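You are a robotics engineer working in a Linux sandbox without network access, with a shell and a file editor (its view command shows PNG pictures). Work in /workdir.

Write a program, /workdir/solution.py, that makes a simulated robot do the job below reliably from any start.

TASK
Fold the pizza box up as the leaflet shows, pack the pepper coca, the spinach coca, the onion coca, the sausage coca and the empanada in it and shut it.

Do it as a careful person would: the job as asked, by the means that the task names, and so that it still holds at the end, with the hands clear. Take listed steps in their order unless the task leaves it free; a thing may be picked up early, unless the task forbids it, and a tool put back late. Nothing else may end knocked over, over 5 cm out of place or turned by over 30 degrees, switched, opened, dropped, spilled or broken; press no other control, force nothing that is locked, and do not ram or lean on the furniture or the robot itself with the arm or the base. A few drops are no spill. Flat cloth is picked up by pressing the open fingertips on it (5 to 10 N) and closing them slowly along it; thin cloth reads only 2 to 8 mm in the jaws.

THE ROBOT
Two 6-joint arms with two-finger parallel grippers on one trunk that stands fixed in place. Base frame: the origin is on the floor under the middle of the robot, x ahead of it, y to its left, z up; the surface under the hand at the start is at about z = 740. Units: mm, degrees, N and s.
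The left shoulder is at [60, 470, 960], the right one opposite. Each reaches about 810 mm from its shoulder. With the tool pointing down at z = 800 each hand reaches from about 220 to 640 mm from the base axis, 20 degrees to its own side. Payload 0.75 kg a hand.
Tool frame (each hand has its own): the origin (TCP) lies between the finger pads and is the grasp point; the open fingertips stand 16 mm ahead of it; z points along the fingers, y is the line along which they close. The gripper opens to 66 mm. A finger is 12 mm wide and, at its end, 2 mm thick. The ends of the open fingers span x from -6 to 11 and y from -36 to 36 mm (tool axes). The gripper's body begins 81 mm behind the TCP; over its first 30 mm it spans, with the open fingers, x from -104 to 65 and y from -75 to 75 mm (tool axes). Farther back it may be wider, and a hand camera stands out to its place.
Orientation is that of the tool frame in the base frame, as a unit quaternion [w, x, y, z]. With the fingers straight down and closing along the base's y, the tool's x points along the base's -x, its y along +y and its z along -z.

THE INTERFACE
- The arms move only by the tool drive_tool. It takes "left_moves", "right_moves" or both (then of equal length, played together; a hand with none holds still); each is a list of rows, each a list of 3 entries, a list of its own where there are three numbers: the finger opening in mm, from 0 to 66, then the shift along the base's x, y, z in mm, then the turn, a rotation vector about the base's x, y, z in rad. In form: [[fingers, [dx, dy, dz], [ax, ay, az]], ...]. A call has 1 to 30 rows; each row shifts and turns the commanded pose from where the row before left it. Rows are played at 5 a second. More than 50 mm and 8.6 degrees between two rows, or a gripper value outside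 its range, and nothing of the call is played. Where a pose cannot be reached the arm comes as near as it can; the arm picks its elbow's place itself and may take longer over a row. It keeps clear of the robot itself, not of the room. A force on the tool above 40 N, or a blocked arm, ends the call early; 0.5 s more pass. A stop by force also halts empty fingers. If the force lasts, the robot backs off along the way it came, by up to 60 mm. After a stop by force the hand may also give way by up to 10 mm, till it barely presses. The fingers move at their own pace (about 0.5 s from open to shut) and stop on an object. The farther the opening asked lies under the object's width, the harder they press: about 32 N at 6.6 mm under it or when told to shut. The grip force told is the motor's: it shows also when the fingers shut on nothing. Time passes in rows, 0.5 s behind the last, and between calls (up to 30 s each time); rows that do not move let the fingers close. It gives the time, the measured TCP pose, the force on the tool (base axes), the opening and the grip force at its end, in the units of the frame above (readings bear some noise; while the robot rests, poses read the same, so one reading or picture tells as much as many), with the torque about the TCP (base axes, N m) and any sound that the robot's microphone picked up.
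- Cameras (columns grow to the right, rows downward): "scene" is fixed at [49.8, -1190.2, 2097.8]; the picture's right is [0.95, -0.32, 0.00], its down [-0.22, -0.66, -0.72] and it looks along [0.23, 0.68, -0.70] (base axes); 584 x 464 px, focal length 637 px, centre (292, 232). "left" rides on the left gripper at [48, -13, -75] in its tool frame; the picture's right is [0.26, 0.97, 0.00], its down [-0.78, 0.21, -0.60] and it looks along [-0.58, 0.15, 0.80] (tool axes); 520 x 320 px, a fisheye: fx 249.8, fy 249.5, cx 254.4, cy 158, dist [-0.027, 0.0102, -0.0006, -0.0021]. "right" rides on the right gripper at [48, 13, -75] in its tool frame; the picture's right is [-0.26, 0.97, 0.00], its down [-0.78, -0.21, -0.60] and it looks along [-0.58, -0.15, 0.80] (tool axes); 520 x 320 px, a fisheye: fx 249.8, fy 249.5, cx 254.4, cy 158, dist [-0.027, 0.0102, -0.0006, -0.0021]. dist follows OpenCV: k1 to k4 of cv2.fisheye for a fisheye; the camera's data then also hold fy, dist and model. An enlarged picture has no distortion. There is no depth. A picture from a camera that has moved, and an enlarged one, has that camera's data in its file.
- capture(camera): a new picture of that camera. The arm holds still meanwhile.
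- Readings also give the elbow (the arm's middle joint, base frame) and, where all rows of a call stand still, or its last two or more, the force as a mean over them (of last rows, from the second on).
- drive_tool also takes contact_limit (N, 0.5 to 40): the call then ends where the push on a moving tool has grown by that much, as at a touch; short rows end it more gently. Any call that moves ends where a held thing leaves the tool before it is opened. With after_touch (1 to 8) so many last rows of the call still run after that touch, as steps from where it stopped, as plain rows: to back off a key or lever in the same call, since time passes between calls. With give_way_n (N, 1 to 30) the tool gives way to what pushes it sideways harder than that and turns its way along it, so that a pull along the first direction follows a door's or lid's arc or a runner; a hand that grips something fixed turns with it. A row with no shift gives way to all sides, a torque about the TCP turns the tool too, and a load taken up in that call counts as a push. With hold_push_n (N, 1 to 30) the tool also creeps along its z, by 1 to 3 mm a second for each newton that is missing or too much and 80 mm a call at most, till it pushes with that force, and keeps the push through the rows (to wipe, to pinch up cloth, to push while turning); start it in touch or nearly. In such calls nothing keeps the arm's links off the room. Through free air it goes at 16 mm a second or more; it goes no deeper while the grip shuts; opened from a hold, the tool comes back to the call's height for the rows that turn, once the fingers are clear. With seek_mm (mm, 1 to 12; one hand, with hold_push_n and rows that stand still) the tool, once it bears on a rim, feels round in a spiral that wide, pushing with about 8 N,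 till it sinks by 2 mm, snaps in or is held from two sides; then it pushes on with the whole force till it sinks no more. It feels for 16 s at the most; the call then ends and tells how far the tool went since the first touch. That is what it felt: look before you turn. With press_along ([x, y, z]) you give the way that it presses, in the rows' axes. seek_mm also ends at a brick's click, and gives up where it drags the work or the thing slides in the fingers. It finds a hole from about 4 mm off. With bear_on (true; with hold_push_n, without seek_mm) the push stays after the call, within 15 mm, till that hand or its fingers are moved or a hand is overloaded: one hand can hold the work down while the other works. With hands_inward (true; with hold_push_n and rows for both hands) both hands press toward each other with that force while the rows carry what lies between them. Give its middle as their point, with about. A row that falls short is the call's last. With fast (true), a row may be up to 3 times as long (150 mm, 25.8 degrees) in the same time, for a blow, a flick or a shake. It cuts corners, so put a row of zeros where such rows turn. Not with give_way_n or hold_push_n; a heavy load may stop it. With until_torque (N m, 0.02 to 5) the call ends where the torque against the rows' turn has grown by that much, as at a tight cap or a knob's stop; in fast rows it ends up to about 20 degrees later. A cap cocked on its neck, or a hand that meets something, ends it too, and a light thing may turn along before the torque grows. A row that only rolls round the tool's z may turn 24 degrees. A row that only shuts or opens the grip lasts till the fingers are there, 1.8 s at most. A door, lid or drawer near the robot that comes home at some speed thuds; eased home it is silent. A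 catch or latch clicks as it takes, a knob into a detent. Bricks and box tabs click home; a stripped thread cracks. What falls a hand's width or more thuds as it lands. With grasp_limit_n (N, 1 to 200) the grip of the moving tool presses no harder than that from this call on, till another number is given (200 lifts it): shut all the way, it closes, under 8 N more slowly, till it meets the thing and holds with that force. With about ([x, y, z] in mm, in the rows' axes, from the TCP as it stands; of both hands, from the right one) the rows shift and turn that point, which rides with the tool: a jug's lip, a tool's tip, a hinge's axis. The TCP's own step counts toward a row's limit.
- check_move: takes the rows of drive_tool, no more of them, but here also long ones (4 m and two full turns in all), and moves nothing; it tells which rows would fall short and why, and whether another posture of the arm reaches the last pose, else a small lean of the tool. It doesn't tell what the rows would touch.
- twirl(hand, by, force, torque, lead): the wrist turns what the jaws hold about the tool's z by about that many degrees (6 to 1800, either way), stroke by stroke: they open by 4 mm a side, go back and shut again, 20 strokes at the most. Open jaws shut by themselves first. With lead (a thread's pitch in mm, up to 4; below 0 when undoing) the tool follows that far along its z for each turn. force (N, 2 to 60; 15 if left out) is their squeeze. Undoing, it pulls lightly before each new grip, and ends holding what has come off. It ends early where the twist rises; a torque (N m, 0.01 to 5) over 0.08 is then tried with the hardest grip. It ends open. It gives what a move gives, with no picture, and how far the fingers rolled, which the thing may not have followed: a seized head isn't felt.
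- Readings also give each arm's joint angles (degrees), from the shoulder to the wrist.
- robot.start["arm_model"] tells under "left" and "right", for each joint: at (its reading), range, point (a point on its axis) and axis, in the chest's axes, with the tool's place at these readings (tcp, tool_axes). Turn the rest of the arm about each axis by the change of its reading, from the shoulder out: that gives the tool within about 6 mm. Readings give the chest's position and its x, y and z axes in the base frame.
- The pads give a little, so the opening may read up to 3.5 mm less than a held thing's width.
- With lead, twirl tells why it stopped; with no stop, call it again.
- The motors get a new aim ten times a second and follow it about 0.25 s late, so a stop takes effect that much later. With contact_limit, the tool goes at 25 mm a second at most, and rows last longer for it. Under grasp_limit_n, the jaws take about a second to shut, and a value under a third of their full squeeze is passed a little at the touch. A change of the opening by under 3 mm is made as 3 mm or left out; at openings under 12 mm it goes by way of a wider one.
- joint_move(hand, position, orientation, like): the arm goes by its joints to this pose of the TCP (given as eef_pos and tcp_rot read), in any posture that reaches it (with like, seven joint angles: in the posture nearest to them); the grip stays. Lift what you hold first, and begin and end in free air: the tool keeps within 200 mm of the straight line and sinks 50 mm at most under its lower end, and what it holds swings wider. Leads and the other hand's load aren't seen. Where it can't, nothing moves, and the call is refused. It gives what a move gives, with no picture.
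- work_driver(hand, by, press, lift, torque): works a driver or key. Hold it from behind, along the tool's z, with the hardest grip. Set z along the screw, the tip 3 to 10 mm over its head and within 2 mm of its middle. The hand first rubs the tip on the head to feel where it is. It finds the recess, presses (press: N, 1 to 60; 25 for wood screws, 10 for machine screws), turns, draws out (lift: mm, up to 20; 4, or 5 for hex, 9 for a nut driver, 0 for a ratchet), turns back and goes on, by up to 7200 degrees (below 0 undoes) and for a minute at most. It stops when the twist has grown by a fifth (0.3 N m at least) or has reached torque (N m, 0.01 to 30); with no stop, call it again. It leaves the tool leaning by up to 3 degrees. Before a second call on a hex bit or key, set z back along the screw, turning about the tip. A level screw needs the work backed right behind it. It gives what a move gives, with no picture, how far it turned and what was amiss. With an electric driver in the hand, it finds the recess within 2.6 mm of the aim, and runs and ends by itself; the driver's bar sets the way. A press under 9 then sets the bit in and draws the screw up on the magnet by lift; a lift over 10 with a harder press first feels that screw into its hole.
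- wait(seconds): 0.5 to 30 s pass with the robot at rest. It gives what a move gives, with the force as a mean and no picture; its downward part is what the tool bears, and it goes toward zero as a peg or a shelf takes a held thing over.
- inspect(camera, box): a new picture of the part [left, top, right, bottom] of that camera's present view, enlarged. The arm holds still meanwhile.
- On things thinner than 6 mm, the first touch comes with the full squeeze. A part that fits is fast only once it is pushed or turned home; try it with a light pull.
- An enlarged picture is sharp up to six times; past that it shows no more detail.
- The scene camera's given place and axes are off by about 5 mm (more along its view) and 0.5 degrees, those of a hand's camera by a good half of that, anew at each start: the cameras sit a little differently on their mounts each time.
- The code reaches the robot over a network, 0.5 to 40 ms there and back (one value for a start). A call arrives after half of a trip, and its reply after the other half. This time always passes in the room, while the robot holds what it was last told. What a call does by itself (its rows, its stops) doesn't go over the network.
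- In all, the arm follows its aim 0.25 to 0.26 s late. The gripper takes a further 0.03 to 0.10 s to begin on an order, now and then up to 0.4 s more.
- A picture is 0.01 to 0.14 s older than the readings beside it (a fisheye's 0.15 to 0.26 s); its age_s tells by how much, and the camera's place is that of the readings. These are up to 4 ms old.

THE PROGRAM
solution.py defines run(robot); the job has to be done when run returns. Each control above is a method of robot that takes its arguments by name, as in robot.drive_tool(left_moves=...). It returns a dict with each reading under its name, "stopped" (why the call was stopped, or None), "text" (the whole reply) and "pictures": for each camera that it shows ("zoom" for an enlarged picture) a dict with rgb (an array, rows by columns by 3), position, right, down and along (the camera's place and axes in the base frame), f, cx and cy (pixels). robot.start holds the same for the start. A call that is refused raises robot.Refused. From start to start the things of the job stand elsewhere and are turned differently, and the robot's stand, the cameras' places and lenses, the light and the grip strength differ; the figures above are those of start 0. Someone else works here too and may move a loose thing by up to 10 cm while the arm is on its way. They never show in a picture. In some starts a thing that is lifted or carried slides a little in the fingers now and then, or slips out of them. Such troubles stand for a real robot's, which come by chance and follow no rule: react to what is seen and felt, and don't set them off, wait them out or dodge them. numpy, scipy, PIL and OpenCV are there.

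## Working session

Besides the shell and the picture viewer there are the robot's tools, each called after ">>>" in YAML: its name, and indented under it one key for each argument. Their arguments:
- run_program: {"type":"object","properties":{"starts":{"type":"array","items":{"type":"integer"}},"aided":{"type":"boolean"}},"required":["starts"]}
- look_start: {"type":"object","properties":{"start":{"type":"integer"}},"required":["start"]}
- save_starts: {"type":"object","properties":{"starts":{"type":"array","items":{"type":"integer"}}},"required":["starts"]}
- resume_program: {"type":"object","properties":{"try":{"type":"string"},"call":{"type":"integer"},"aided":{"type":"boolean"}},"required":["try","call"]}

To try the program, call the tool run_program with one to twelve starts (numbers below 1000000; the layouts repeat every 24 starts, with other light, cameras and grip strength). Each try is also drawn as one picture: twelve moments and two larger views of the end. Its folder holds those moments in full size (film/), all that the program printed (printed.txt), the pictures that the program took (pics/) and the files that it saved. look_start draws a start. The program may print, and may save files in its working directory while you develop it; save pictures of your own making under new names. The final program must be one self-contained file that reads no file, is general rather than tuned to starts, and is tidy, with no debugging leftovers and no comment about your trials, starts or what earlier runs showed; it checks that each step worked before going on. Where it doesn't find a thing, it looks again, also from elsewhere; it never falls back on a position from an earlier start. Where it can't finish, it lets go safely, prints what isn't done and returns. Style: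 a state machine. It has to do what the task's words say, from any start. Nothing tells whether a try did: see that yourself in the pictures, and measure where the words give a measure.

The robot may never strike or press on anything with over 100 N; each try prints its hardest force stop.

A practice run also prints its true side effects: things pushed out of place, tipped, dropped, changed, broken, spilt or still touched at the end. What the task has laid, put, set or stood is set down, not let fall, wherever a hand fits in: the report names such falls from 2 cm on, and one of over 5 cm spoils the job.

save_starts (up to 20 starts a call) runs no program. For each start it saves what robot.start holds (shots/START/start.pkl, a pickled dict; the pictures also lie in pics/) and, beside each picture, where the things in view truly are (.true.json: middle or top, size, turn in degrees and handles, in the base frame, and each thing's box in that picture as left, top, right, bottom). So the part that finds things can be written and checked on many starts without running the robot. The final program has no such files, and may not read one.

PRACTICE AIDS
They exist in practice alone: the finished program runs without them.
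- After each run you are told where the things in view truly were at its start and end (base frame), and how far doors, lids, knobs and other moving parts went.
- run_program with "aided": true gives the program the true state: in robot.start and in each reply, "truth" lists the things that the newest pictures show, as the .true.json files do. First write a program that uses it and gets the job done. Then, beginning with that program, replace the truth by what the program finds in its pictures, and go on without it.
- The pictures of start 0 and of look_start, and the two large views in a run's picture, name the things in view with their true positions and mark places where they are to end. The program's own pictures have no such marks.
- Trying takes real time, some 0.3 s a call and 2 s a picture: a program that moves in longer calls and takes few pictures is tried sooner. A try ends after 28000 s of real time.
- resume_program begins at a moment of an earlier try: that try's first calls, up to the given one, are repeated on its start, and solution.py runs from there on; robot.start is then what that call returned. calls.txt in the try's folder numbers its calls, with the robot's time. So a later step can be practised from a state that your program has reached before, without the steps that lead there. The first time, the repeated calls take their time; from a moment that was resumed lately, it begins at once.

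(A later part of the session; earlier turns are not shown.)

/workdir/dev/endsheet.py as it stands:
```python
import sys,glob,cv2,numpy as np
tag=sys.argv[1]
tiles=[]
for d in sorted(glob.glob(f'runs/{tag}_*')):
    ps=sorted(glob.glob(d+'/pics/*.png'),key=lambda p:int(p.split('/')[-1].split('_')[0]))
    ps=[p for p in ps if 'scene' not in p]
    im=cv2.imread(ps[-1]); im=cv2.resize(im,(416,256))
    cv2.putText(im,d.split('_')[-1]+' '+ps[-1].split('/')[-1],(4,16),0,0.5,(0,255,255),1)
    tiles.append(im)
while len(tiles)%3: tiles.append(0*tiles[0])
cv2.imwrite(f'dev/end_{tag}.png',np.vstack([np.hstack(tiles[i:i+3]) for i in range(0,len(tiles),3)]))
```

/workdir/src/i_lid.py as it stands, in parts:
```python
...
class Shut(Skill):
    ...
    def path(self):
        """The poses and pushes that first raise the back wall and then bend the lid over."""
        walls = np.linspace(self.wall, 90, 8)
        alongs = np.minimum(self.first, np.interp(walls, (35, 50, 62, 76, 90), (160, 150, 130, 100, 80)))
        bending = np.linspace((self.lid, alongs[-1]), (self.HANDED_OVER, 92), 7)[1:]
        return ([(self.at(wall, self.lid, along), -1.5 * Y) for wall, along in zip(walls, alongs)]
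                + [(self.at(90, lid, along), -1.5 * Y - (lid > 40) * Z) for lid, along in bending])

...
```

View /workdir/dev/zooms.png

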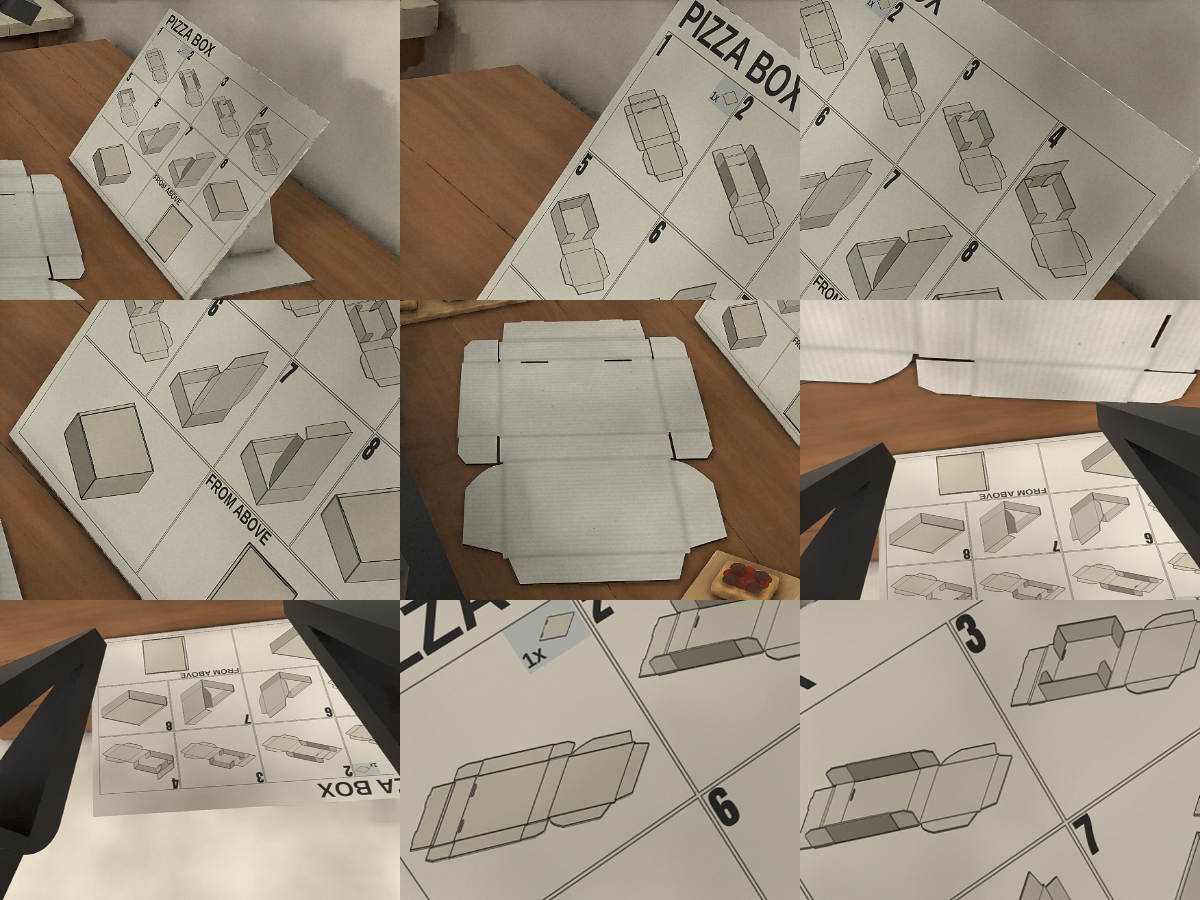

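>>> run_program:
  starts: [169,170,172,173,175,176,178,181,182,184,187,191]
  aided: false

```text
start 169: the program ran to its end; ended at 1675 s after 658 calls; force stops 0; side effects: none; picture: runs/094_start169/film.png
truly, at the start (base frame, mm): pizza box middle [440.0, 31.0, 741.0], turned 163.0 degrees; pepper coca middle [278.0, 343.0, 760.0], turned -92.0 degrees; pizza box inside top [440.0, 29.0, 743.0], turned 163.0 degrees; spinach coca middle [363.0, 348.0, 760.0], turned -93.0 degrees; onion coca middle [448.0, 353.0, 760.0], turned -83.0 degrees; sausage coca middle [459.0, -380.0, 760.0], turned 130.0 degrees; empanada middle [394.0, -434.0, 760.0], turned 133.0 degrees; pizza box right front ear middle [354.0, 181.0, 741.0], turned to -0.0 degrees (shut 90.0, open 0.0); serving board middle [363.0, 348.0, 745.0], turned -87.0 degrees; pizza box inner wall middle [492.0, 198.0, 741.0], turned to -0.0 degrees (shut 90.0, open 0.0); pizza box wall top middle [484.0, 171.0, 741.0], turned to -0.0 degrees (shut 90.0, open 0.0); pizza box front wall middle [475.0, 143.0, 741.0], turned to -0.0 degrees (shut 90.0, open 0.0); pizza box right back ear middle [284.0, -43.0, 741.0], turned to 0.0 degrees (shut 90.0, open 0.0); pizza box right lid wing middle [259.0, -156.0, 741.0], turned to 0.0 degrees (shut 90.0, open 0.0); pizza box right side middle [319.0, 69.0, 741.0], turned to 0.0 degrees (shut 90.0, open 0.0); pizza box back wall middle [405.0, -81.0, 741.0], turned to -0.0 degrees (shut 90.0, open 0.0)
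truly, at the end (base frame, mm): pizza box middle [335.0, 86.0, 741.0], turned -178.0 degrees; pizza box inside top [335.0, 85.0, 743.0], turned -178.0 degrees; serving board middle [363.0, 348.0, 745.0], turned -87.0 degrees; serving board middle [427.0, -407.0, 745.0], turned 130.0 degrees; pizza box wall top middle [331.0, 175.0, 793.0], turned to 81.1 degrees (shut 90.0, open 0.0); pizza box front wall middle [331.0, 178.0, 767.0], turned to 89.5 degrees (shut 90.0, open 0.0); pizza box inner wall middle [332.0, 171.0, 768.0], turned to 98.0 degrees (shut 90.0, open 0.0); pizza box lid flap middle [332.0, 167.0, 765.0], turned to 85.3 degrees (shut 90.0, open 0.0); pizza box lid middle [335.0, 79.0, 789.0], turned to 94.5 degrees (shut 90.0, open 0.0); pizza box right side middle [234.0, 82.0, 767.0], turned to 90.8 degrees (shut 90.0, open 0.0); pizza box right lid wing middle [240.0, 78.0, 769.0], turned to 96.3 degrees (shut 90.0, open 0.0)
truly, parts that move: pizza box right front ear turns from 90 (shut) to 0 (open) degrees: -0 at the start, -62.8 to 163 on the way, 89.6 at the end; pizza box inner wall turns from 90 (shut) to 0 (open) degrees: -0 at the start, -0.1 to 109.2 on the way, 98 at the end; pizza box wall top turns from 90 (shut) to 0 (open) degrees: -0 at the start, -0.2 to 98 on the way, 81.1 at the end; pizza box front wall turns from 90 (shut) to 0 (open) degrees: -0 at the start, -0.2 to 90.5 on the way, 89.5 at the end; pizza box right back ear turns from 90 (shut) to 0 (open) degrees: 0 at the start, -62.7 to 163 on the way, 89.8 at the end; pizza box right lid wing turns from 90 (shut) to 0 (open) degrees: 0 at the start, 0 to 161.3 on the way, 96.3 at the end; pizza box right side turns from 90 (shut) to 0 (open) degrees: 0 at the start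, 0 to 155.9 on the way, 90.8 at the end; pizza box back wall turns from 90 (shut) to 0 (open) degrees: -0 at the start, -1.8 to 90.7 on the way, 87.7 at the end

start 170: the program ran to its end; ended at 1903 s after 795 calls; force stops 1, the hardest at 44 N; side effects: none; picture: runs/094_start170/film.png
truly, at the start (base frame, mm): pizza box middle [450.0, 30.0, 741.0], turned 180.0 degrees; pepper coca middle [576.0, 453.0, 760.0], turned -165.0 degrees; pizza box inside top [450.0, 29.0, 743.0], turned 180.0 degrees; spinach coca middle [605.0, 374.0, 760.0], turned -166.0 degrees; onion coca middle [635.0, 294.0, 760.0], turned -156.0 degrees; sausage coca middle [347.0, -463.0, 760.0], turned 78.0 degrees; empanada middle [264.0, -445.0, 760.0], turned 81.0 degrees; pizza box back wall middle [449.0, -87.0, 741.0], turned to -0.0 degrees (shut 90.0, open 0.0); pizza box right back ear middle [322.0, -86.0, 741.0], turned to 0.0 degrees (shut 90.0, open 0.0); pizza box lid middle [449.0, -199.0, 741.0], turned to 0.0 degrees (shut 90.0, open 0.0); pizza box right lid wing middle [332.0, -202.0, 741.0], turned to 0.0 degrees (shut 90.0, open 0.0); pizza box right side middle [323.0, 31.0, 741.0], turned to 0.0 degrees (shut 90.0, open 0.0); pizza box lid flap middle [448.0, -306.0, 741.0], turned to 0.0 degrees (shut 90.0, open 0.0); pizza box left back ear middle [576.0, -87.0, 741.0], turned to 0.0 degrees (shut 90.0, open 0.0); pizza box left lid wing middle [566.0, -203.0, 741.0], turned to 0.0 degrees (shut 90.0, open 0.0); pizza box left side middle [577.0, 30.0, 741.0], turned to 0.0 degrees (shut 90.0, open 0.0)
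truly, at the end (base frame, mm): pizza box middle [396.0, 57.0, 741.0], turned 179.0 degrees; pizza box inside top [396.0, 55.0, 743.0], turned 179.0 degrees; serving board middle [305.0, -454.0, 745.0], turned 78.0 degrees; pizza box wall top middle [398.0, 145.0, 793.0], turned to 84.5 degrees (shut 90.0, open 0.0); pizza box front wall middle [398.0, 148.0, 767.0], turned to 89.5 degrees (shut 90.0, open 0.0); pizza box inner wall middle [398.0, 141.0, 768.0], turned to 94.7 degrees (shut 90.0, open 0.0); serving board middle [605.0, 374.0, 745.0], turned -160.0 degrees; pizza box right side middle [295.0, 59.0, 767.0], turned to 91.5 degrees (shut 90.0, open 0.0)
truly, parts that move: pizza box back wall turns from 90 (shut) to 0 (open) degrees: -0 at the start, -1.8 to 90.7 on the way, 87.8 at the end; pizza box right back ear turns from 90 (shut) to 0 (open) degrees: 0 at the start, -64.1 to 162.8 on the way, 92 at the end; pizza box lid turns from 90 (shut) to 0 (open) degrees: 0 at the start, -1.4 to 94.4 on the way, 94.3 at the end; pizza box right lid wing turns from 90 (shut) to 0 (open) degrees: 0 at the start, 0 to 158.6 on the way, 94.5 at the end; pizza box right side turns from 90 (shut) to 0 (open) degrees: 0 at the start, 0 to 156.4 on the way, 91.5 at the end; pizza box lid flap turns from 90 (shut) to 0 (open) degrees: 0 at the start, 0 to 119.8 on the way, 85.5 at the end; pizza box left back ear turns from 90 (shut) to 0 (open) degrees: 0 at the start, -72.8 to 162.1 on the way, 91.3 at the end; pizza box left lid wing turns from 90 (shut) to 0 (open) degrees: 0 at the start, 0 to 158.9 on the way, 94.9 at the end

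start 172: the program ran to its end; ended at 1850 s after 731 calls; force stops 1, the hardest at 40 N; side effects: none; picture: runs/094_start172/film.png
truly, at the start (base frame, mm): pizza box middle [410.0, -22.0, 741.0], turned 173.0 degrees; pepper coca middle [433.0, 502.0, 760.0], turned 149.0 degrees; pizza box inside top [410.0, -24.0, 743.0], turned 173.0 degrees; spinach coca middle [395.0, 426.0, 760.0], turned 148.0 degrees; onion coca middle [358.0, 350.0, 760.0], turned 158.0 degrees; sausage coca middle [610.0, -430.0, 760.0], turned -87.0 degrees; empanada middle [695.0, -427.0, 760.0], turned -84.0 degrees; pizza box inner wall middle [431.0, 151.0, 741.0], turned to -0.0 degrees (shut 90.0, open 0.0); pizza box wall top middle [427.0, 123.0, 741.0], turned to -0.0 degrees (shut 90.0, open 0.0); pizza box right front ear middle [298.0, 109.0, 741.0], turned to -0.0 degrees (shut 90.0, open 0.0); pizza box front wall middle [424.0, 94.0, 741.0], turned to -0.0 degrees (shut 90.0, open 0.0); serving board middle [395.0, 426.0, 745.0], turned 154.0 degrees; pizza box right side middle [284.0, -7.0, 741.0], turned to 0.0 degrees (shut 90.0, open 0.0); pizza box left front ear middle [550.0, 80.0, 741.0], turned to -0.0 degrees (shut 90.0, open 0.0); pizza box left side middle [537.0, -37.0, 741.0], turned to 0.0 degrees (shut 90.0, open 0.0); pizza box right back ear middle [270.0, -123.0, 741.0], turned to 0.0 degrees (shut 90.0, open 0.0)
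truly, at the end (base frame, mm): pizza box middle [376.0, 45.0, 741.0], turned 173.0 degrees; pizza box inside top [376.0, 44.0, 743.0], turned 173.0 degrees; serving board middle [395.0, 426.0, 745.0], turned 154.0 degrees; pizza box wall top middle [387.0, 133.0, 793.0], turned to 82.9 degrees (shut 90.0, open 0.0); pizza box front wall middle [387.0, 137.0, 767.0], turned to 89.5 degrees (shut 90.0, open 0.0); pizza box inner wall middle [386.0, 130.0, 768.0], turned to 96.2 degrees (shut 90.0, open 0.0); pizza box lid flap middle [386.0, 125.0, 765.0], turned to 85.5 degrees (shut 90.0, open 0.0); serving board middle [653.0, -428.0, 745.0], turned -88.0 degrees
truly, parts that move: pizza box inner wall turns from 90 (shut) to 0 (open) degrees: -0 at the start, -0.1 to 109.6 on the way, 96.2 at the end; pizza box wall top turns from 90 (shut) to 0 (open) degrees: -0 at the start, -0.1 to 98.4 on the way, 82.9 at the end; pizza box right front ear turns from 90 (shut) to 0 (open) degrees: -0 at the start, -77.1 to 163.6 on the way, 89.6 at the end; pizza box front wall turns from 90 (shut) to 0 (open) degrees: -0 at the start, -0.1 to 90.5 on the way, 89.5 at the end; pizza box right side turns from 90 (shut) to 0 (open) degrees: 0 at the start, 0 to 160.4 on the way, 91.5 at the end; pizza box left front ear turns from 90 (shut) to 0 (open) degrees: -0 at the start, -68.9 to 166.1 on the way, 89.6 at the end; pizza box left side turns from 90 (shut) to 0 (open) degrees: 0 at the start, 0 to 159 on the way, 89.6 at the end; pizza box right back ear turns from 90 (shut) to 0 (open) degrees: 0 at the start, -77 to 162.5 on the way, 92.5 at the end

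start 173: the program ran to its end; ended at 1766 s after 689 calls; force stops 2, the hardest at 45 N; side effects: none; picture: runs/094_start173/film.png
truly, at the start (base frame, mm): pizza box middle [399.0, 76.0, 741.0], turned 179.0 degrees; pepper coca middle [518.0, 530.0, 760.0], turned 172.0 degrees; pizza box inside top [399.0, 74.0, 743.0], turned 179.0 degrees; spinach coca middle [513.0, 445.0, 760.0], turned 171.0 degrees; onion coca middle [508.0, 360.0, 760.0], turned -179.0 degrees; sausage coca middle [500.0, -466.0, 760.0], turned -51.0 degrees; empanada middle [566.0, -413.0, 760.0], turned -48.0 degrees; pizza box back wall middle [396.0, -41.0, 741.0], turned to -0.0 degrees (shut 90.0, open 0.0); pizza box right back ear middle [269.0, -38.0, 741.0], turned to 0.0 degrees (shut 90.0, open 0.0); pizza box lid middle [393.0, -153.0, 741.0], turned to 0.0 degrees (shut 90.0, open 0.0); pizza box right lid wing middle [276.0, -154.0, 741.0], turned to 0.0 degrees (shut 90.0, open 0.0); pizza box right side middle [272.0, 79.0, 741.0], turned to 0.0 degrees (shut 90.0, open 0.0); pizza box left back ear middle [523.0, -44.0, 741.0], turned to 0.0 degrees (shut 90.0, open 0.0); pizza box left lid wing middle [510.0, -160.0, 741.0], turned to 0.0 degrees (shut 90.0, open 0.0); pizza box lid flap middle [390.0, -261.0, 741.0], turned to 0.0 degrees (shut 90.0, open 0.0); pizza box left side middle [526.0, 73.0, 741.0], turned to 0.0 degrees (shut 90.0, open 0.0)
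truly, at the end (base frame, mm): pizza box middle [387.0, 32.0, 741.0], turned -178.0 degrees; pizza box inside top [387.0, 30.0, 743.0], turned -178.0 degrees; serving board middle [513.0, 445.0, 745.0], turned 177.0 degrees; serving board middle [532.0, -440.0, 745.0], turned -52.0 degrees; pizza box wall top middle [384.0, 120.0, 793.0], turned to 83.2 degrees (shut 90.0, open 0.0); pizza box front wall middle [384.0, 124.0, 767.0], turned to 89.6 degrees (shut 90.0, open 0.0); pizza box inner wall middle [384.0, 117.0, 768.0], turned to 97.1 degrees (shut 90.0, open 0.0); pizza box lid flap middle [384.0, 113.0, 765.0], turned to 83.9 degrees (shut 90.0, open 0.0)
truly, parts that move: pizza box back wall turns from 90 (shut) to 0 (open) degrees: -0 at the start, -2.3 to 90.7 on the way, 87.7 at the end; pizza box right back ear turns from 90 (shut) to 0 (open) degrees: 0 at the start, -58.8 to 164.6 on the way, 89.7 at the end; pizza box lid turns from 90 (shut) to 0 (open) degrees: 0 at the start, -1.2 to 94.5 on the way, 94.5 at the end; pizza box right lid wing turns from 90 (shut) to 0 (open) degrees: 0 at the start, 0 to 158.1 on the way, 94.3 at the end; pizza box right side turns from 90 (shut) to 0 (open) degrees: 0 at the start, 0 to 156 on the way, 91.4 at the end; pizza box left back ear turns from 90 (shut) to 0 (open) degrees: 0 at the start, -75.9 to 164 on the way, 97.8 at the end; pizza box left lid wing turns from 90 (shut) to 0 (open) degrees: 0 at the start, 0 to 157 on the way, 93.5 at the end; pizza box lid flap turns from 90 (shut) to 0 (open) degrees: 0 at the start, 0 to 108.6 on the way, 83.9 at the end

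start 175: the program ran to its end; ended at 1818 s after 701 calls; force stops 0; side effects: none; picture: runs/094_start175/film.png
truly, at the start (base frame, mm): pizza box middle [412.0, 125.0, 741.0], turned 153.0 degrees; pepper coca middle [497.0, 596.0, 760.0], turned 166.0 degrees; pizza box inside top [411.0, 124.0, 743.0], turned 153.0 degrees; spinach coca middle [484.0, 512.0, 760.0], turned 165.0 degrees; onion coca middle [470.0, 428.0, 760.0], turned 175.0 degrees; sausage coca middle [701.0, -368.0, 760.0], turned 54.0 degrees; empanada middle [633.0, -318.0, 760.0], turned 57.0 degrees; pizza box right front ear middle [353.0, 288.0, 741.0], turned to -0.0 degrees (shut 90.0, open 0.0); pizza box right side middle [299.0, 183.0, 741.0], turned to 0.0 degrees (shut 90.0, open 0.0); pizza box front wall middle [466.0, 229.0, 741.0], turned to -0.0 degrees (shut 90.0, open 0.0); pizza box wall top middle [479.0, 255.0, 741.0], turned to -0.0 degrees (shut 90.0, open 0.0); pizza box inner wall middle [492.0, 280.0, 741.0], turned to -0.0 degrees (shut 90.0, open 0.0); pizza box right back ear middle [246.0, 79.0, 741.0], turned to 0.0 degrees (shut 90.0, open 0.0); serving board middle [484.0, 512.0, 745.0], turned 171.0 degrees; pizza box left front ear middle [579.0, 171.0, 741.0], turned to -0.0 degrees (shut 90.0, open 0.0); pizza box back wall middle [358.0, 21.0, 741.0], turned to -0.0 degrees (shut 90.0, open 0.0)
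truly, at the end (base frame, mm): pizza box middle [334.0, -52.0, 741.0], turned -172.0 degrees; pizza box inside top [334.0, -53.0, 743.0], turned -172.0 degrees; serving board middle [484.0, 512.0, 745.0], turned 171.0 degrees; pizza box back wall middle [347.0, -143.0, 767.0], turned to 87.7 degrees (shut 90.0, open 0.0); pizza box right lid wing middle [241.0, -69.0, 770.0], turned to 96.8 degrees (shut 90.0, open 0.0); pizza box lid middle [335.0, -59.0, 790.0], turned to 93.7 degrees (shut 90.0, open 0.0); pizza box right side middle [234.0, -66.0, 767.0], turned to 91.5 degrees (shut 90.0, open 0.0)
truly, parts that move: pizza box right front ear turns from 90 (shut) to 0 (open) degrees: -0 at the start, -71.7 to 164.1 on the way, 89.9 at the end; pizza box right side turns from 90 (shut) to 0 (open) degrees: 0 at the start, 0 to 160.2 on the way, 91.5 at the end; pizza box front wall turns from 90 (shut) to 0 (open) degrees: -0 at the start, -0.1 to 90.6 on the way, 89.5 at the end; pizza box wall top turns from 90 (shut) to 0 (open) degrees: -0 at the start, -0.4 to 97.9 on the way, 83.5 at the end; pizza box inner wall turns from 90 (shut) to 0 (open) degrees: -0 at the start, -0 to 109.4 on the way, 95.7 at the end; pizza box right back ear turns from 90 (shut) to 0 (open) degrees: 0 at the start, -72.1 to 160.9 on the way, 91.8 at the end; pizza box left front ear turns from 90 (shut) to 0 (open) degrees: -0 at the start, -76.3 to 168 on the way, 89.7 at the end; pizza box back wall turns from 90 (shut) to 0 (open) degrees: -0 at the start, -2.2 to 90.8 on the way, 87.7 at the end

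start 176: the program ran to its end; ended at 1793 s after 725 calls; force stops 2, the hardest at 40 N; side effects: none; picture: runs/094_start176/film.png
truly, at the start (base frame, mm): pizza box middle [334.0, -25.0, 741.0], turned 140.0 degrees; pepper coca middle [450.0, 453.0, 760.0], turned 177.0 degrees; pizza box inside top [333.0, -26.0, 743.0], turned 140.0 degrees; spinach coca middle [453.0, 368.0, 760.0], turned 176.0 degrees; onion coca middle [456.0, 283.0, 760.0], turned -174.0 degrees; sausage coca middle [292.0, -506.0, 760.0], turned -113.0 degrees; empanada middle [371.0, -539.0, 760.0], turned -110.0 degrees; pizza box right front ear middle [312.0, 147.0, 741.0], turned to -0.0 degrees (shut 90.0, open 0.0); pizza box inner wall middle [446.0, 109.0, 741.0], turned to -0.0 degrees (shut 90.0, open 0.0); pizza box wall top middle [428.0, 88.0, 741.0], turned to -0.0 degrees (shut 90.0, open 0.0); pizza box front wall middle [409.0, 65.0, 741.0], turned to -0.0 degrees (shut 90.0, open 0.0); pizza box left back ear middle [357.0, -196.0, 741.0], turned to 0.0 degrees (shut 90.0, open 0.0); serving board middle [453.0, 368.0, 745.0], turned -178.0 degrees; pizza box back wall middle [259.0, -114.0, 741.0], turned to -0.0 degrees (shut 90.0, open 0.0); pizza box right side middle [237.0, 57.0, 741.0], turned to 0.0 degrees (shut 90.0, open 0.0); pizza box left side middle [432.0, -106.0, 741.0], turned to 0.0 degrees (shut 90.0, open 0.0)
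truly, at the end (base frame, mm): pizza box middle [386.0, 46.0, 741.0], turned 173.0 degrees; pizza box inside top [386.0, 45.0, 743.0], turned 173.0 degrees; serving board middle [331.0, -523.0, 745.0], turned -113.0 degrees; serving board middle [453.0, 368.0, 745.0], turned -178.0 degrees; pizza box wall top middle [397.0, 134.0, 793.0], turned to 80.9 degrees (shut 90.0, open 0.0); pizza box front wall middle [397.0, 137.0, 767.0], turned to 89.5 degrees (shut 90.0, open 0.0); pizza box inner wall middle [397.0, 130.0, 769.0], turned to 98.1 degrees (shut 90.0, open 0.0)
truly, parts that move: pizza box right front ear turns from 90 (shut) to 0 (open) degrees: -0 at the start, -75.7 to 163.6 on the way, 89.6 at the end; pizza box inner wall turns from 90 (shut) to 0 (open) degrees: -0 at the start, -0 to 110 on the way, 98.1 at the end; pizza box wall top turns from 90 (shut) to 0 (open) degrees: -0 at the start, -0.4 to 98.1 on the way, 80.9 at the end; pizza box front wall turns from 90 (shut) to 0 (open) degrees: -0 at the start, -0.5 to 90.5 on the way, 89.5 at the end; pizza box left back ear turns from 90 (shut) to 0 (open) degrees: 0 at the start, -77.4 to 164.5 on the way, 96.2 at the end; pizza box back wall turns from 90 (shut) to 0 (open) degrees: -0 at the start, -1.7 to 90.7 on the way, 88.3 at the end; pizza box right side turns from 90 (shut) to 0 (open) degrees: 0 at the start, 0 to 160 on the way, 91.5 at the end; pizza box left side turns from 90 (shut) to 0 (open) degrees: 0 at the start, 0 to 161.9 on the way, 91.3 at the end

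start 178: the program ran to its end; ended at 1850 s after 748 calls; force stops 2, the hardest at 40 N; side effects: none; picture: runs/094_start178/film.png
truly, at the start (base frame, mm): pizza box middle [420.0, 111.0, 741.0], turned 172.0 degrees; pepper coca middle [567.0, 466.0, 760.0], turned 76.0 degrees; pizza box inside top [420.0, 110.0, 743.0], turned 172.0 degrees; spinach coca middle [483.0, 479.0, 760.0], turned 75.0 degrees; onion coca middle [399.0, 492.0, 760.0], turned 85.0 degrees; sausage coca middle [512.0, -373.0, 760.0], turned 73.0 degrees; empanada middle [431.0, -347.0, 760.0], turned 75.0 degrees; pizza box back wall middle [403.0, -5.0, 741.0], turned to -0.0 degrees (shut 90.0, open 0.0); pizza box lid middle [387.0, -116.0, 741.0], turned to 0.0 degrees (shut 90.0, open 0.0); pizza box right back ear middle [277.0, 14.0, 741.0], turned to 0.0 degrees (shut 90.0, open 0.0); pizza box right lid wing middle [271.0, -102.0, 741.0], turned to 0.0 degrees (shut 90.0, open 0.0); pizza box inner wall middle [445.0, 284.0, 741.0], turned to -0.0 degrees (shut 90.0, open 0.0); pizza box left back ear middle [529.0, -22.0, 741.0], turned to 0.0 degrees (shut 90.0, open 0.0); pizza box right side middle [294.0, 129.0, 741.0], turned to 0.0 degrees (shut 90.0, open 0.0); pizza box left lid wing middle [502.0, -136.0, 741.0], turned to 0.0 degrees (shut 90.0, open 0.0); serving board middle [483.0, 479.0, 745.0], turned 81.0 degrees
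truly, at the end (base frame, mm): pizza box middle [333.0, 126.0, 741.0], turned -179.0 degrees; pizza box inside top [333.0, 124.0, 743.0], turned -179.0 degrees; pizza box wall top middle [331.0, 214.0, 793.0], turned to 80.3 degrees (shut 90.0, open 0.0); serving board middle [483.0, 479.0, 745.0], turned 81.0 degrees; pizza box front wall middle [331.0, 218.0, 767.0], turned to 89.5 degrees (shut 90.0, open 0.0); serving board middle [472.0, -360.0, 745.0], turned 72.0 degrees; pizza box inner wall middle [331.0, 210.0, 769.0], turned to 98.8 degrees (shut 90.0, open 0.0); pizza box lid flap middle [331.0, 206.0, 765.0], turned to 85.8 degrees (shut 90.0, open 0.0); pizza box lid middle [333.0, 119.0, 789.0], turned to 94.0 degrees (shut 90.0, open 0.0); pizza box right side middle [232.0, 124.0, 767.0], turned to 91.3 degrees (shut 90.0, open 0.0); pizza box right lid wing middle [238.0, 120.0, 769.0], turned to 96.6 degrees (shut 90.0, open 0.0); pizza box left side middle [434.0, 128.0, 767.0], turned to 91.5 degrees (shut 90.0, open 0.0)
truly, parts that move: pizza box back wall turns from 90 (shut) to 0 (open) degrees: -0 at the start, -3.6 to 90.7 on the way, 88.1 at the end; pizza box lid turns from 90 (shut) to 0 (open) degrees: 0 at the start, -1.4 to 94 on the way, 94 at the end; pizza box right back ear turns from 90 (shut) to 0 (open) degrees: 0 at the start, -67.4 to 162.7 on the way, 94.9 at the end; pizza box right lid wing turns from 90 (shut) to 0 (open) degrees: 0 at the start, 0 to 161.9 on the way, 96.6 at the end; pizza box inner wall turns from 90 (shut) to 0 (open) degrees: -0 at the start, -0 to 109.8 on the way, 98.8 at the end; pizza box left back ear turns from 90 (shut) to 0 (open) degrees: 0 at the start, -76 to 163.1 on the way, 95.1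 at the end; pizza box right side turns from 90 (shut) to 0 (open) degrees: 0 at the start, 0 to 157.4 on the way, 91.3 at the end; pizza box left lid wing turns from 90 (shut) to 0 (open) degrees: 0 at the start, 0 to 162.4 on the way, 97.1 at the end

start 181: the program ran to its end; ended at 2580 s after 1121 calls; force stops 3, the hardest at 40 N; side effects: none; picture: runs/094_start181/film.png
truly, at the start (base frame, mm): pizza box middle [423.0, 181.0, 741.0], turned 160.0 degrees; pepper coca middle [443.0, 573.0, 760.0], turned -149.0 degrees; pizza box inside top [422.0, 180.0, 743.0], turned 160.0 degrees; spinach coca middle [492.0, 504.0, 760.0], turned -151.0 degrees; onion coca middle [541.0, 434.0, 760.0], turned -141.0 degrees; sausage coca middle [529.0, -319.0, 760.0], turned 106.0 degrees; empanada middle [447.0, -342.0, 760.0], turned 109.0 degrees; pizza box lid middle [345.0, -35.0, 741.0], turned to 0.0 degrees (shut 90.0, open 0.0); pizza box back wall middle [383.0, 71.0, 741.0], turned to -0.0 degrees (shut 90.0, open 0.0); pizza box right lid wing middle [234.0, 2.0, 741.0], turned to 0.0 degrees (shut 90.0, open 0.0); pizza box left lid wing middle [455.0, -77.0, 741.0], turned to 0.0 degrees (shut 90.0, open 0.0); pizza box lid flap middle [309.0, -136.0, 741.0], turned to 0.0 degrees (shut 90.0, open 0.0); pizza box right back ear middle [264.0, 114.0, 741.0], turned to 0.0 degrees (shut 90.0, open 0.0); pizza box right front ear middle [342.0, 335.0, 741.0], turned to -0.0 degrees (shut 90.0, open 0.0); pizza box left back ear middle [503.0, 29.0, 741.0], turned to 0.0 degrees (shut 90.0, open 0.0); pizza box inner wall middle [481.0, 346.0, 741.0], turned to -0.0 degrees (shut 90.0, open 0.0)
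truly, at the end (base frame, mm): pizza box middle [345.0, 95.0, 741.0], turned -179.0 degrees; pizza box inside top [345.0, 94.0, 743.0], turned -179.0 degrees; serving board middle [492.0, 504.0, 745.0], turned -144.0 degrees; pizza box wall top middle [343.0, 184.0, 793.0], turned to 80.8 degrees (shut 90.0, open 0.0); serving board middle [490.0, -330.0, 745.0], turned 106.0 degrees; pizza box front wall middle [343.0, 187.0, 767.0], turned to 89.5 degrees (shut 90.0, open 0.0); pizza box inner wall middle [343.0, 180.0, 769.0], turned to 98.3 degrees (shut 90.0, open 0.0); pizza box lid flap middle [343.0, 176.0, 765.0], turned to 85.3 degrees (shut 90.0, open 0.0); pizza box lid middle [345.0, 88.0, 789.0], turned to 94.5 degrees (shut 90.0, open 0.0); pizza box right side middle [244.0, 93.0, 767.0], turned to 91.4 degrees (shut 90.0, open 0.0); pizza box right lid wing middle [250.0, 89.0, 769.0], turned to 95.3 degrees (shut 90.0, open 0.0); pizza box left side middle [446.0, 98.0, 767.0], turned to 91.5 degrees (shut 90.0, open 0.0)
truly, parts that move: pizza box lid turns from 90 (shut) to 0 (open) degrees: 0 at the start, -1.5 to 94.5 on the way, 94.5 at the end; pizza box back wall turns from 90 (shut) to 0 (open) degrees: -0 at the start, -3.1 to 90.7 on the way, 87.7 at the end; pizza box right lid wing turns from 90 (shut) to 0 (open) degrees: 0 at the start, 0 to 159.3 on the way, 95.3 at the end; pizza box left lid wing turns from 90 (shut) to 0 (open) degrees: 0 at the start, 0 to 170 on the way, 101.8 at the end; pizza box lid flap turns from 90 (shut) to 0 (open) degrees: 0 at the start, 0 to 112.6 on the way, 85.3 at the end; pizza box right back ear turns from 90 (shut) to 0 (open) degrees: 0 at the start, -68 to 161 on the way, 90.2 at the end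; pizza box right front ear turns from 90 (shut) to 0 (open) degrees: -0 at the start, -67.6 to 164.5 on the way, 89.6 at the end; pizza box left back ear turns from 90 (shut) to 0 (open) degrees: 0 at the start, -76.4 to 161.4 on the way, 89.5 at the end

start 182: the program ran to its end; ended at 1714 s after 696 calls; force stops 0; side effects: none; picture: runs/094_start182/film.png
truly, at the start (base frame, mm): pizza box middle [464.0, -64.0, 741.0], turned 12.0 degrees; pepper coca middle [549.0, 326.0, 760.0], turned -46.0 degrees; pizza box inside top [464.0, -62.0, 743.0], turned 12.0 degrees; spinach coca middle [605.0, 390.0, 760.0], turned -47.0 degrees; onion coca middle [660.0, 454.0, 760.0], turned -37.0 degrees; sausage coca middle [555.0, -469.0, 760.0], turned -70.0 degrees; empanada middle [635.0, -441.0, 760.0], turned -67.0 degrees; pizza box left lid wing middle [300.0, 139.0, 741.0], turned to 0.0 degrees (shut 90.0, open 0.0); pizza box left side middle [340.0, -90.0, 741.0], turned to 0.0 degrees (shut 90.0, open 0.0); pizza box lid middle [415.0, 161.0, 741.0], turned to 0.0 degrees (shut 90.0, open 0.0); pizza box left front ear middle [365.0, -205.0, 741.0], turned to -0.0 degrees (shut 90.0, open 0.0); pizza box left back ear middle [315.0, 24.0, 741.0], turned to 0.0 degrees (shut 90.0, open 0.0); pizza box lid flap middle [392.0, 266.0, 741.0], turned to 0.0 degrees (shut 90.0, open 0.0); pizza box back wall middle [439.0, 51.0, 741.0], turned to -0.0 degrees (shut 90.0, open 0.0); pizza box front wall middle [489.0, -178.0, 741.0], turned to -0.0 degrees (shut 90.0, open 0.0); pizza box wall top middle [495.0, -206.0, 741.0], turned to -0.0 degrees (shut 90.0, open 0.0)
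truly, at the end (base frame, mm): pizza box middle [327.0, -26.0, 741.0], turned -8.0 degrees; pizza box inside top [327.0, -25.0, 743.0], turned -8.0 degrees; pizza box wall top middle [314.0, -114.0, 793.0], turned to 81.5 degrees (shut 90.0, open 0.0); pizza box front wall middle [314.0, -117.0, 767.0], turned to 89.5 degrees (shut 90.0, open 0.0); serving board middle [596.0, -455.0, 745.0], turned -71.0 degrees; pizza box inner wall middle [315.0, -110.0, 768.0], turned to 97.6 degrees (shut 90.0, open 0.0); pizza box left front ear middle [243.0, -104.0, 767.0], turned to 89.6 degrees (shut 90.0, open 0.0); serving board middle [604.0, 389.0, 745.0], turned -41.0 degrees; pizza box back wall middle [340.0, 65.0, 767.0], turned to 87.8 degrees (shut 90.0, open 0.0)
truly, parts that move: pizza box left lid wing turns from 90 (shut) to 0 (open) degrees: 0 at the start, 0 to 167.5 on the way, 100.1 at the end; pizza box left side turns from 90 (shut) to 0 (open) degrees: 0 at the start, 0 to 160.8 on the way, 89.7 at the end; pizza box lid turns from 90 (shut) to 0 (open) degrees: 0 at the start, -1.1 to 94.4 on the way, 94.4 at the end; pizza box left front ear turns from 90 (shut) to 0 (open) degrees: -0 at the start, -78.4 to 164.6 on the way, 89.6 at the end; pizza box left back ear turns from 90 (shut) to 0 (open) degrees: 0 at the start, -78.4 to 160.9 on the way, 90.6 at the end; pizza box lid flap turns from 90 (shut) to 0 (open) degrees: 0 at the start, 0 to 106.6 on the way, 85.4 at the end; pizza box back wall turns from 90 (shut) to 0 (open) degrees: -0 at the start, -3.3 to 90.7 on the way, 87.8 at the end; pizza box front wall turns from 90 (shut) to 0 (open) degrees: -0 at the start, -0 to 90.3 on the way, 89.5 at the end

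start 184: the program ran to its end; ended at 1956 s after 814 calls; force stops 0; side effects: none; picture: runs/094_start184/film.png
truly, at the start (base frame, mm): pizza box middle [369.0, 55.0, 741.0], turned -162.0 degrees; pepper coca middle [348.0, 520.0, 760.0], turned -163.0 degrees; pizza box inside top [369.0, 53.0, 743.0], turned -162.0 degrees; spinach coca middle [381.0, 441.0, 760.0], turned -164.0 degrees; onion coca middle [413.0, 363.0, 760.0], turned -154.0 degrees; sausage coca middle [372.0, -440.0, 760.0], turned -160.0 degrees; empanada middle [400.0, -520.0, 760.0], turned -157.0 degrees; pizza box back wall middle [404.0, -57.0, 741.0], turned to -0.0 degrees (shut 90.0, open 0.0); pizza box right back ear middle [283.0, -95.0, 741.0], turned to 0.0 degrees (shut 90.0, open 0.0); pizza box right side middle [247.0, 16.0, 741.0], turned to 0.0 degrees (shut 90.0, open 0.0); pizza box inner wall middle [316.0, 221.0, 741.0], turned to -0.0 degrees (shut 90.0, open 0.0); pizza box lid middle [438.0, -164.0, 741.0], turned to 0.0 degrees (shut 90.0, open 0.0); pizza box right lid wing middle [328.0, -202.0, 741.0], turned to 0.0 degrees (shut 90.0, open 0.0); pizza box wall top middle [324.0, 194.0, 741.0], turned to -0.0 degrees (shut 90.0, open 0.0); pizza box front wall middle [333.0, 167.0, 741.0], turned to -0.0 degrees (shut 90.0, open 0.0); pizza box left front ear middle [454.0, 205.0, 741.0], turned to -0.0 degrees (shut 90.0, open 0.0)
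truly, at the end (base frame, mm): pizza box middle [405.0, 41.0, 741.0], turned -173.0 degrees; pizza box inside top [406.0, 39.0, 743.0], turned -173.0 degrees; serving board middle [381.0, 441.0, 745.0], turned -158.0 degrees; serving board middle [386.0, -480.0, 745.0], turned -161.0 degrees; pizza box wall top middle [395.0, 128.0, 793.0], turned to 80.8 degrees (shut 90.0, open 0.0); pizza box front wall middle [394.0, 132.0, 767.0], turned to 89.5 degrees (shut 90.0, open 0.0); pizza box inner wall middle [395.0, 125.0, 769.0], turned to 98.3 degrees (shut 90.0, open 0.0); pizza box lid flap middle [396.0, 120.0, 765.0], turned to 85.3 degrees (shut 90.0, open 0.0)
truly, parts that move: pizza box back wall turns from 90 (shut) to 0 (open) degrees: -0 at the start, -1.7 to 90.7 on the way, 87.7 at the end; pizza box right back ear turns from 90 (shut) to 0 (open) degrees: 0 at the start, -78.2 to 164.8 on the way, 90.1 at the end; pizza box right side turns from 90 (shut) to 0 (open) degrees: 0 at the start, 0 to 160.8 on the way, 91.5 at the end; pizza box inner wall turns from 90 (shut) to 0 (open) degrees: -0 at the start, -0 to 110 on the way, 98.3 at the end; pizza box lid turns from 90 (shut) to 0 (open) degrees: 0 at the start, -1.4 to 94.5 on the way, 94.5 at the end; pizza box right lid wing turns from 90 (shut) to 0 (open) degrees: 0 at the start, 0 to 158 on the way, 94.4 at the end; pizza box wall top turns from 90 (shut) to 0 (open) degrees: -0 at the start, -0.4 to 98.1 on the way, 80.8 at the end; pizza box front wall turns from 90 (shut) to 0 (open) degrees: -0 at the start, -0.1 to 90.5 on the way, 89.5 at the end

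start 187: the program ran to its end; ended at 1800 s after 687 calls; force stops 0; side effects: none; picture: runs/094_start187/film.png
truly, at the start (base frame, mm): pizza box middle [446.0, -45.0, 741.0], turned 168.0 degrees; pepper coca middle [555.0, 434.0, 760.0], turned -125.0 degrees; pizza box inside top [446.0, -47.0, 743.0], turned 168.0 degrees; spinach coca middle [628.0, 392.0, 760.0], turned -126.0 degrees; onion coca middle [702.0, 349.0, 760.0], turned -116.0 degrees; sausage coca middle [531.0, -569.0, 760.0], turned -54.0 degrees; empanada middle [600.0, -520.0, 760.0], turned -52.0 degrees; pizza box back wall middle [423.0, -160.0, 741.0], turned to -0.0 degrees (shut 90.0, open 0.0); pizza box lid middle [400.0, -270.0, 741.0], turned to 0.0 degrees (shut 90.0, open 0.0); pizza box right back ear middle [298.0, -134.0, 741.0], turned to 0.0 degrees (shut 90.0, open 0.0); pizza box right lid wing middle [285.0, -249.0, 741.0], turned to 0.0 degrees (shut 90.0, open 0.0); pizza box right front ear middle [346.0, 96.0, 741.0], turned to -0.0 degrees (shut 90.0, open 0.0); pizza box left back ear middle [547.0, -185.0, 741.0], turned to 0.0 degrees (shut 90.0, open 0.0); pizza box right side middle [322.0, -19.0, 741.0], turned to 0.0 degrees (shut 90.0, open 0.0); pizza box left lid wing middle [514.0, -297.0, 741.0], turned to 0.0 degrees (shut 90.0, open 0.0); pizza box lid flap middle [378.0, -375.0, 741.0], turned to 0.0 degrees (shut 90.0, open 0.0)
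truly, at the end (base frame, mm): pizza box middle [397.0, 25.0, 741.0], turned 174.0 degrees; pizza box inside top [396.0, 23.0, 743.0], turned 174.0 degrees; serving board middle [567.0, -544.0, 745.0], turned -55.0 degrees; pizza box wall top middle [407.0, 113.0, 793.0], turned to 84.3 degrees (shut 90.0, open 0.0); serving board middle [628.0, 392.0, 745.0], turned -120.0 degrees; pizza box front wall middle [407.0, 116.0, 767.0], turned to 89.5 degrees (shut 90.0, open 0.0); pizza box inner wall middle [406.0, 109.0, 768.0], turned to 94.8 degrees (shut 90.0, open 0.0); pizza box lid flap middle [406.0, 105.0, 765.0], turned to 85.3 degrees (shut 90.0, open 0.0)
truly, parts that move: pizza box back wall turns from 90 (shut) to 0 (open) degrees: -0 at the start, -4.6 to 90.7 on the way, 87.7 at the end; pizza box lid turns from 90 (shut) to 0 (open) degrees: 0 at the start, -1.4 to 94.5 on the way, 94.5 at the end; pizza box right back ear turns from 90 (shut) to 0 (open) degrees: 0 at the start, -60 to 161 on the way, 89.5 at the end; pizza box right lid wing turns from 90 (shut) to 0 (open) degrees: 0 at the start, 0 to 165.2 on the way, 98.9 at the end; pizza box right front ear turns from 90 (shut) to 0 (open) degrees: -0 at the start, -60 to 162.8 on the way, 89.6 at the end; pizza box left back ear turns from 90 (shut) to 0 (open) degrees: 0 at the start, -76.9 to 162.9 on the way, 89.7 at the end; pizza box right side turns from 90 (shut) to 0 (open) degrees: 0 at the start, 0 to 155.1 on the way, 91.1 at the end; pizza box left lid wing turns from 90 (shut) to 0 (open) degrees: 0 at the start, 0 to 160.2 on the way, 95.9 at the end

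start 191: the program ran to its end; ended at 2156 s after 874 calls; force stops 2, the hardest at 40 N; side effects: none; picture: runs/094_start191/film.png
truly, at the start (base frame, mm): pizza box middle [289.0, 52.0, 741.0], turned -168.0 degrees; pepper coca middle [443.0, 367.0, 760.0], turned 31.0 degrees; pizza box inside top [289.0, 50.0, 743.0], turned -168.0 degrees; spinach coca middle [394.0, 436.0, 760.0], turned 29.0 degrees; onion coca middle [345.0, 505.0, 760.0], turned 39.0 degrees; sausage coca middle [385.0, -448.0, 760.0], turned 131.0 degrees; empanada middle [320.0, -503.0, 760.0], turned 134.0 degrees; pizza box left front ear middle [388.0, 193.0, 741.0], turned to -0.0 degrees (shut 90.0, open 0.0); pizza box wall top middle [258.0, 194.0, 741.0], turned to -0.0 degrees (shut 90.0, open 0.0); pizza box inner wall middle [252.0, 222.0, 741.0], turned to -0.0 degrees (shut 90.0, open 0.0); pizza box front wall middle [264.0, 166.0, 741.0], turned to -0.0 degrees (shut 90.0, open 0.0); pizza box left side middle [413.0, 79.0, 741.0], turned to 0.0 degrees (shut 90.0, open 0.0); serving board middle [394.0, 436.0, 745.0], turned 36.0 degrees; pizza box back wall middle [314.0, -63.0, 741.0], turned to -0.0 degrees (shut 90.0, open 0.0); pizza box right back ear middle [190.0, -89.0, 741.0], turned to 0.0 degrees (shut 90.0, open 0.0); pizza box lid middle [338.0, -172.0, 741.0], turned to 0.0 degrees (shut 90.0, open 0.0)
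truly, at the end (base frame, mm): pizza box middle [394.0, 81.0, 741.0], turned 178.0 degrees; pizza box inside top [394.0, 79.0, 743.0], turned 178.0 degrees; serving board middle [353.0, -475.0, 745.0], turned 131.0 degrees; serving board middle [394.0, 436.0, 745.0], turned 36.0 degrees; pizza box wall top middle [396.0, 170.0, 793.0], turned to 82.8 degrees (shut 90.0, open 0.0); pizza box front wall middle [396.0, 173.0, 767.0], turned to 89.5 degrees (shut 90.0, open 0.0); pizza box inner wall middle [396.0, 166.0, 768.0], turned to 96.4 degrees (shut 90.0, open 0.0); pizza box lid flap middle [396.0, 161.0, 765.0], turned to 85.3 degrees (shut 90.0, open 0.0); pizza box right side middle [293.0, 84.0, 767.0], turned to 91.3 degrees (shut 90.0, open 0.0); pizza box right lid wing middle [299.0, 79.0, 769.0], turned to 98.4 degrees (shut 90.0, open 0.0); pizza box lid middle [393.0, 74.0, 789.0], turned to 94.5 degrees (shut 90.0, open 0.0)
truly, parts that move: pizza box left front ear turns from 90 (shut) to 0 (open) degrees: -0 at the start, -75.7 to 163.7 on the way, 89.6 at the end; pizza box wall top turns from 90 (shut) to 0 (open) degrees: -0 at the start, -0.4 to 98.2 on the way, 82.8 at the end; pizza box inner wall turns from 90 (shut) to 0 (open) degrees: -0 at the start, -0 to 109.5 on the way, 96.4 at the end; pizza box front wall turns from 90 (shut) to 0 (open) degrees: -0 at the start, -0.1 to 90.5 on the way, 89.5 at the end; pizza box left side turns from 90 (shut) to 0 (open) degrees: 0 at the start, 0 to 161.5 on the way, 91 at the end; pizza box back wall turns from 90 (shut) to 0 (open) degrees: -0 at the start, -1.4 to 90.8 on the way, 87.7 at the end; pizza box right back ear turns from 90 (shut) to 0 (open) degrees: 0 at the start, -77.5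 to 163.9 on the way, 89.5 at the end; pizza box lid turns from 90 (shut) to 0 (open) degrees: 0 at the start, -1.3 to 94.5 on the way, 94.5 at the end
```

```bash
cd /workdir; for d in runs/094_*; do echo "== $d: $(cat $d/printed.txt | head -10)"; done; python3 dev/endsheet.py 094
cat > dev/traysheet2.py <<'E'
import sys,glob,cv2,numpy as np
sys.path.insert(0,'.')
tag=sys.argv[1]
tiles=[]
for d in sorted(glob.glob(f'runs/{tag}_*')):
    ps=sorted(glob.glob(d+'/pics/*.png'),key=lambda p:int(p.split('/')[-1].split('_')[0]))
    ps=[p for p in ps if 'scene' not in p]
    for k in (-9,-8):
        p=ps[k]
        im=cv2.imread(p)[:200,60:460]; im=cv2.resize(im,(320,160))
        cv2.putText(im,d.split('start')[-1]+' '+p.split('/')[-1],(4,154),0,0.45,(0,255,255),1)
        tiles.append(im)
cv2.imwrite(f'dev/tray_{tag}.png',np.vstack([np.hstack(tiles[i:i+4]) for i in range(0,len(tiles),4)]))
E
python3 dev/traysheet2.py 094
```

```text
== runs/094_start169: 
== runs/094_start170: 
== runs/094_start172: 
== runs/094_start173: 
== runs/094_start175: 
== runs/094_start176: 
== runs/094_start178: 
== runs/094_start181: 
== runs/094_start182: 
== runs/094_start184: 
== runs/094_start187: 
== runs/094_start191: 
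```

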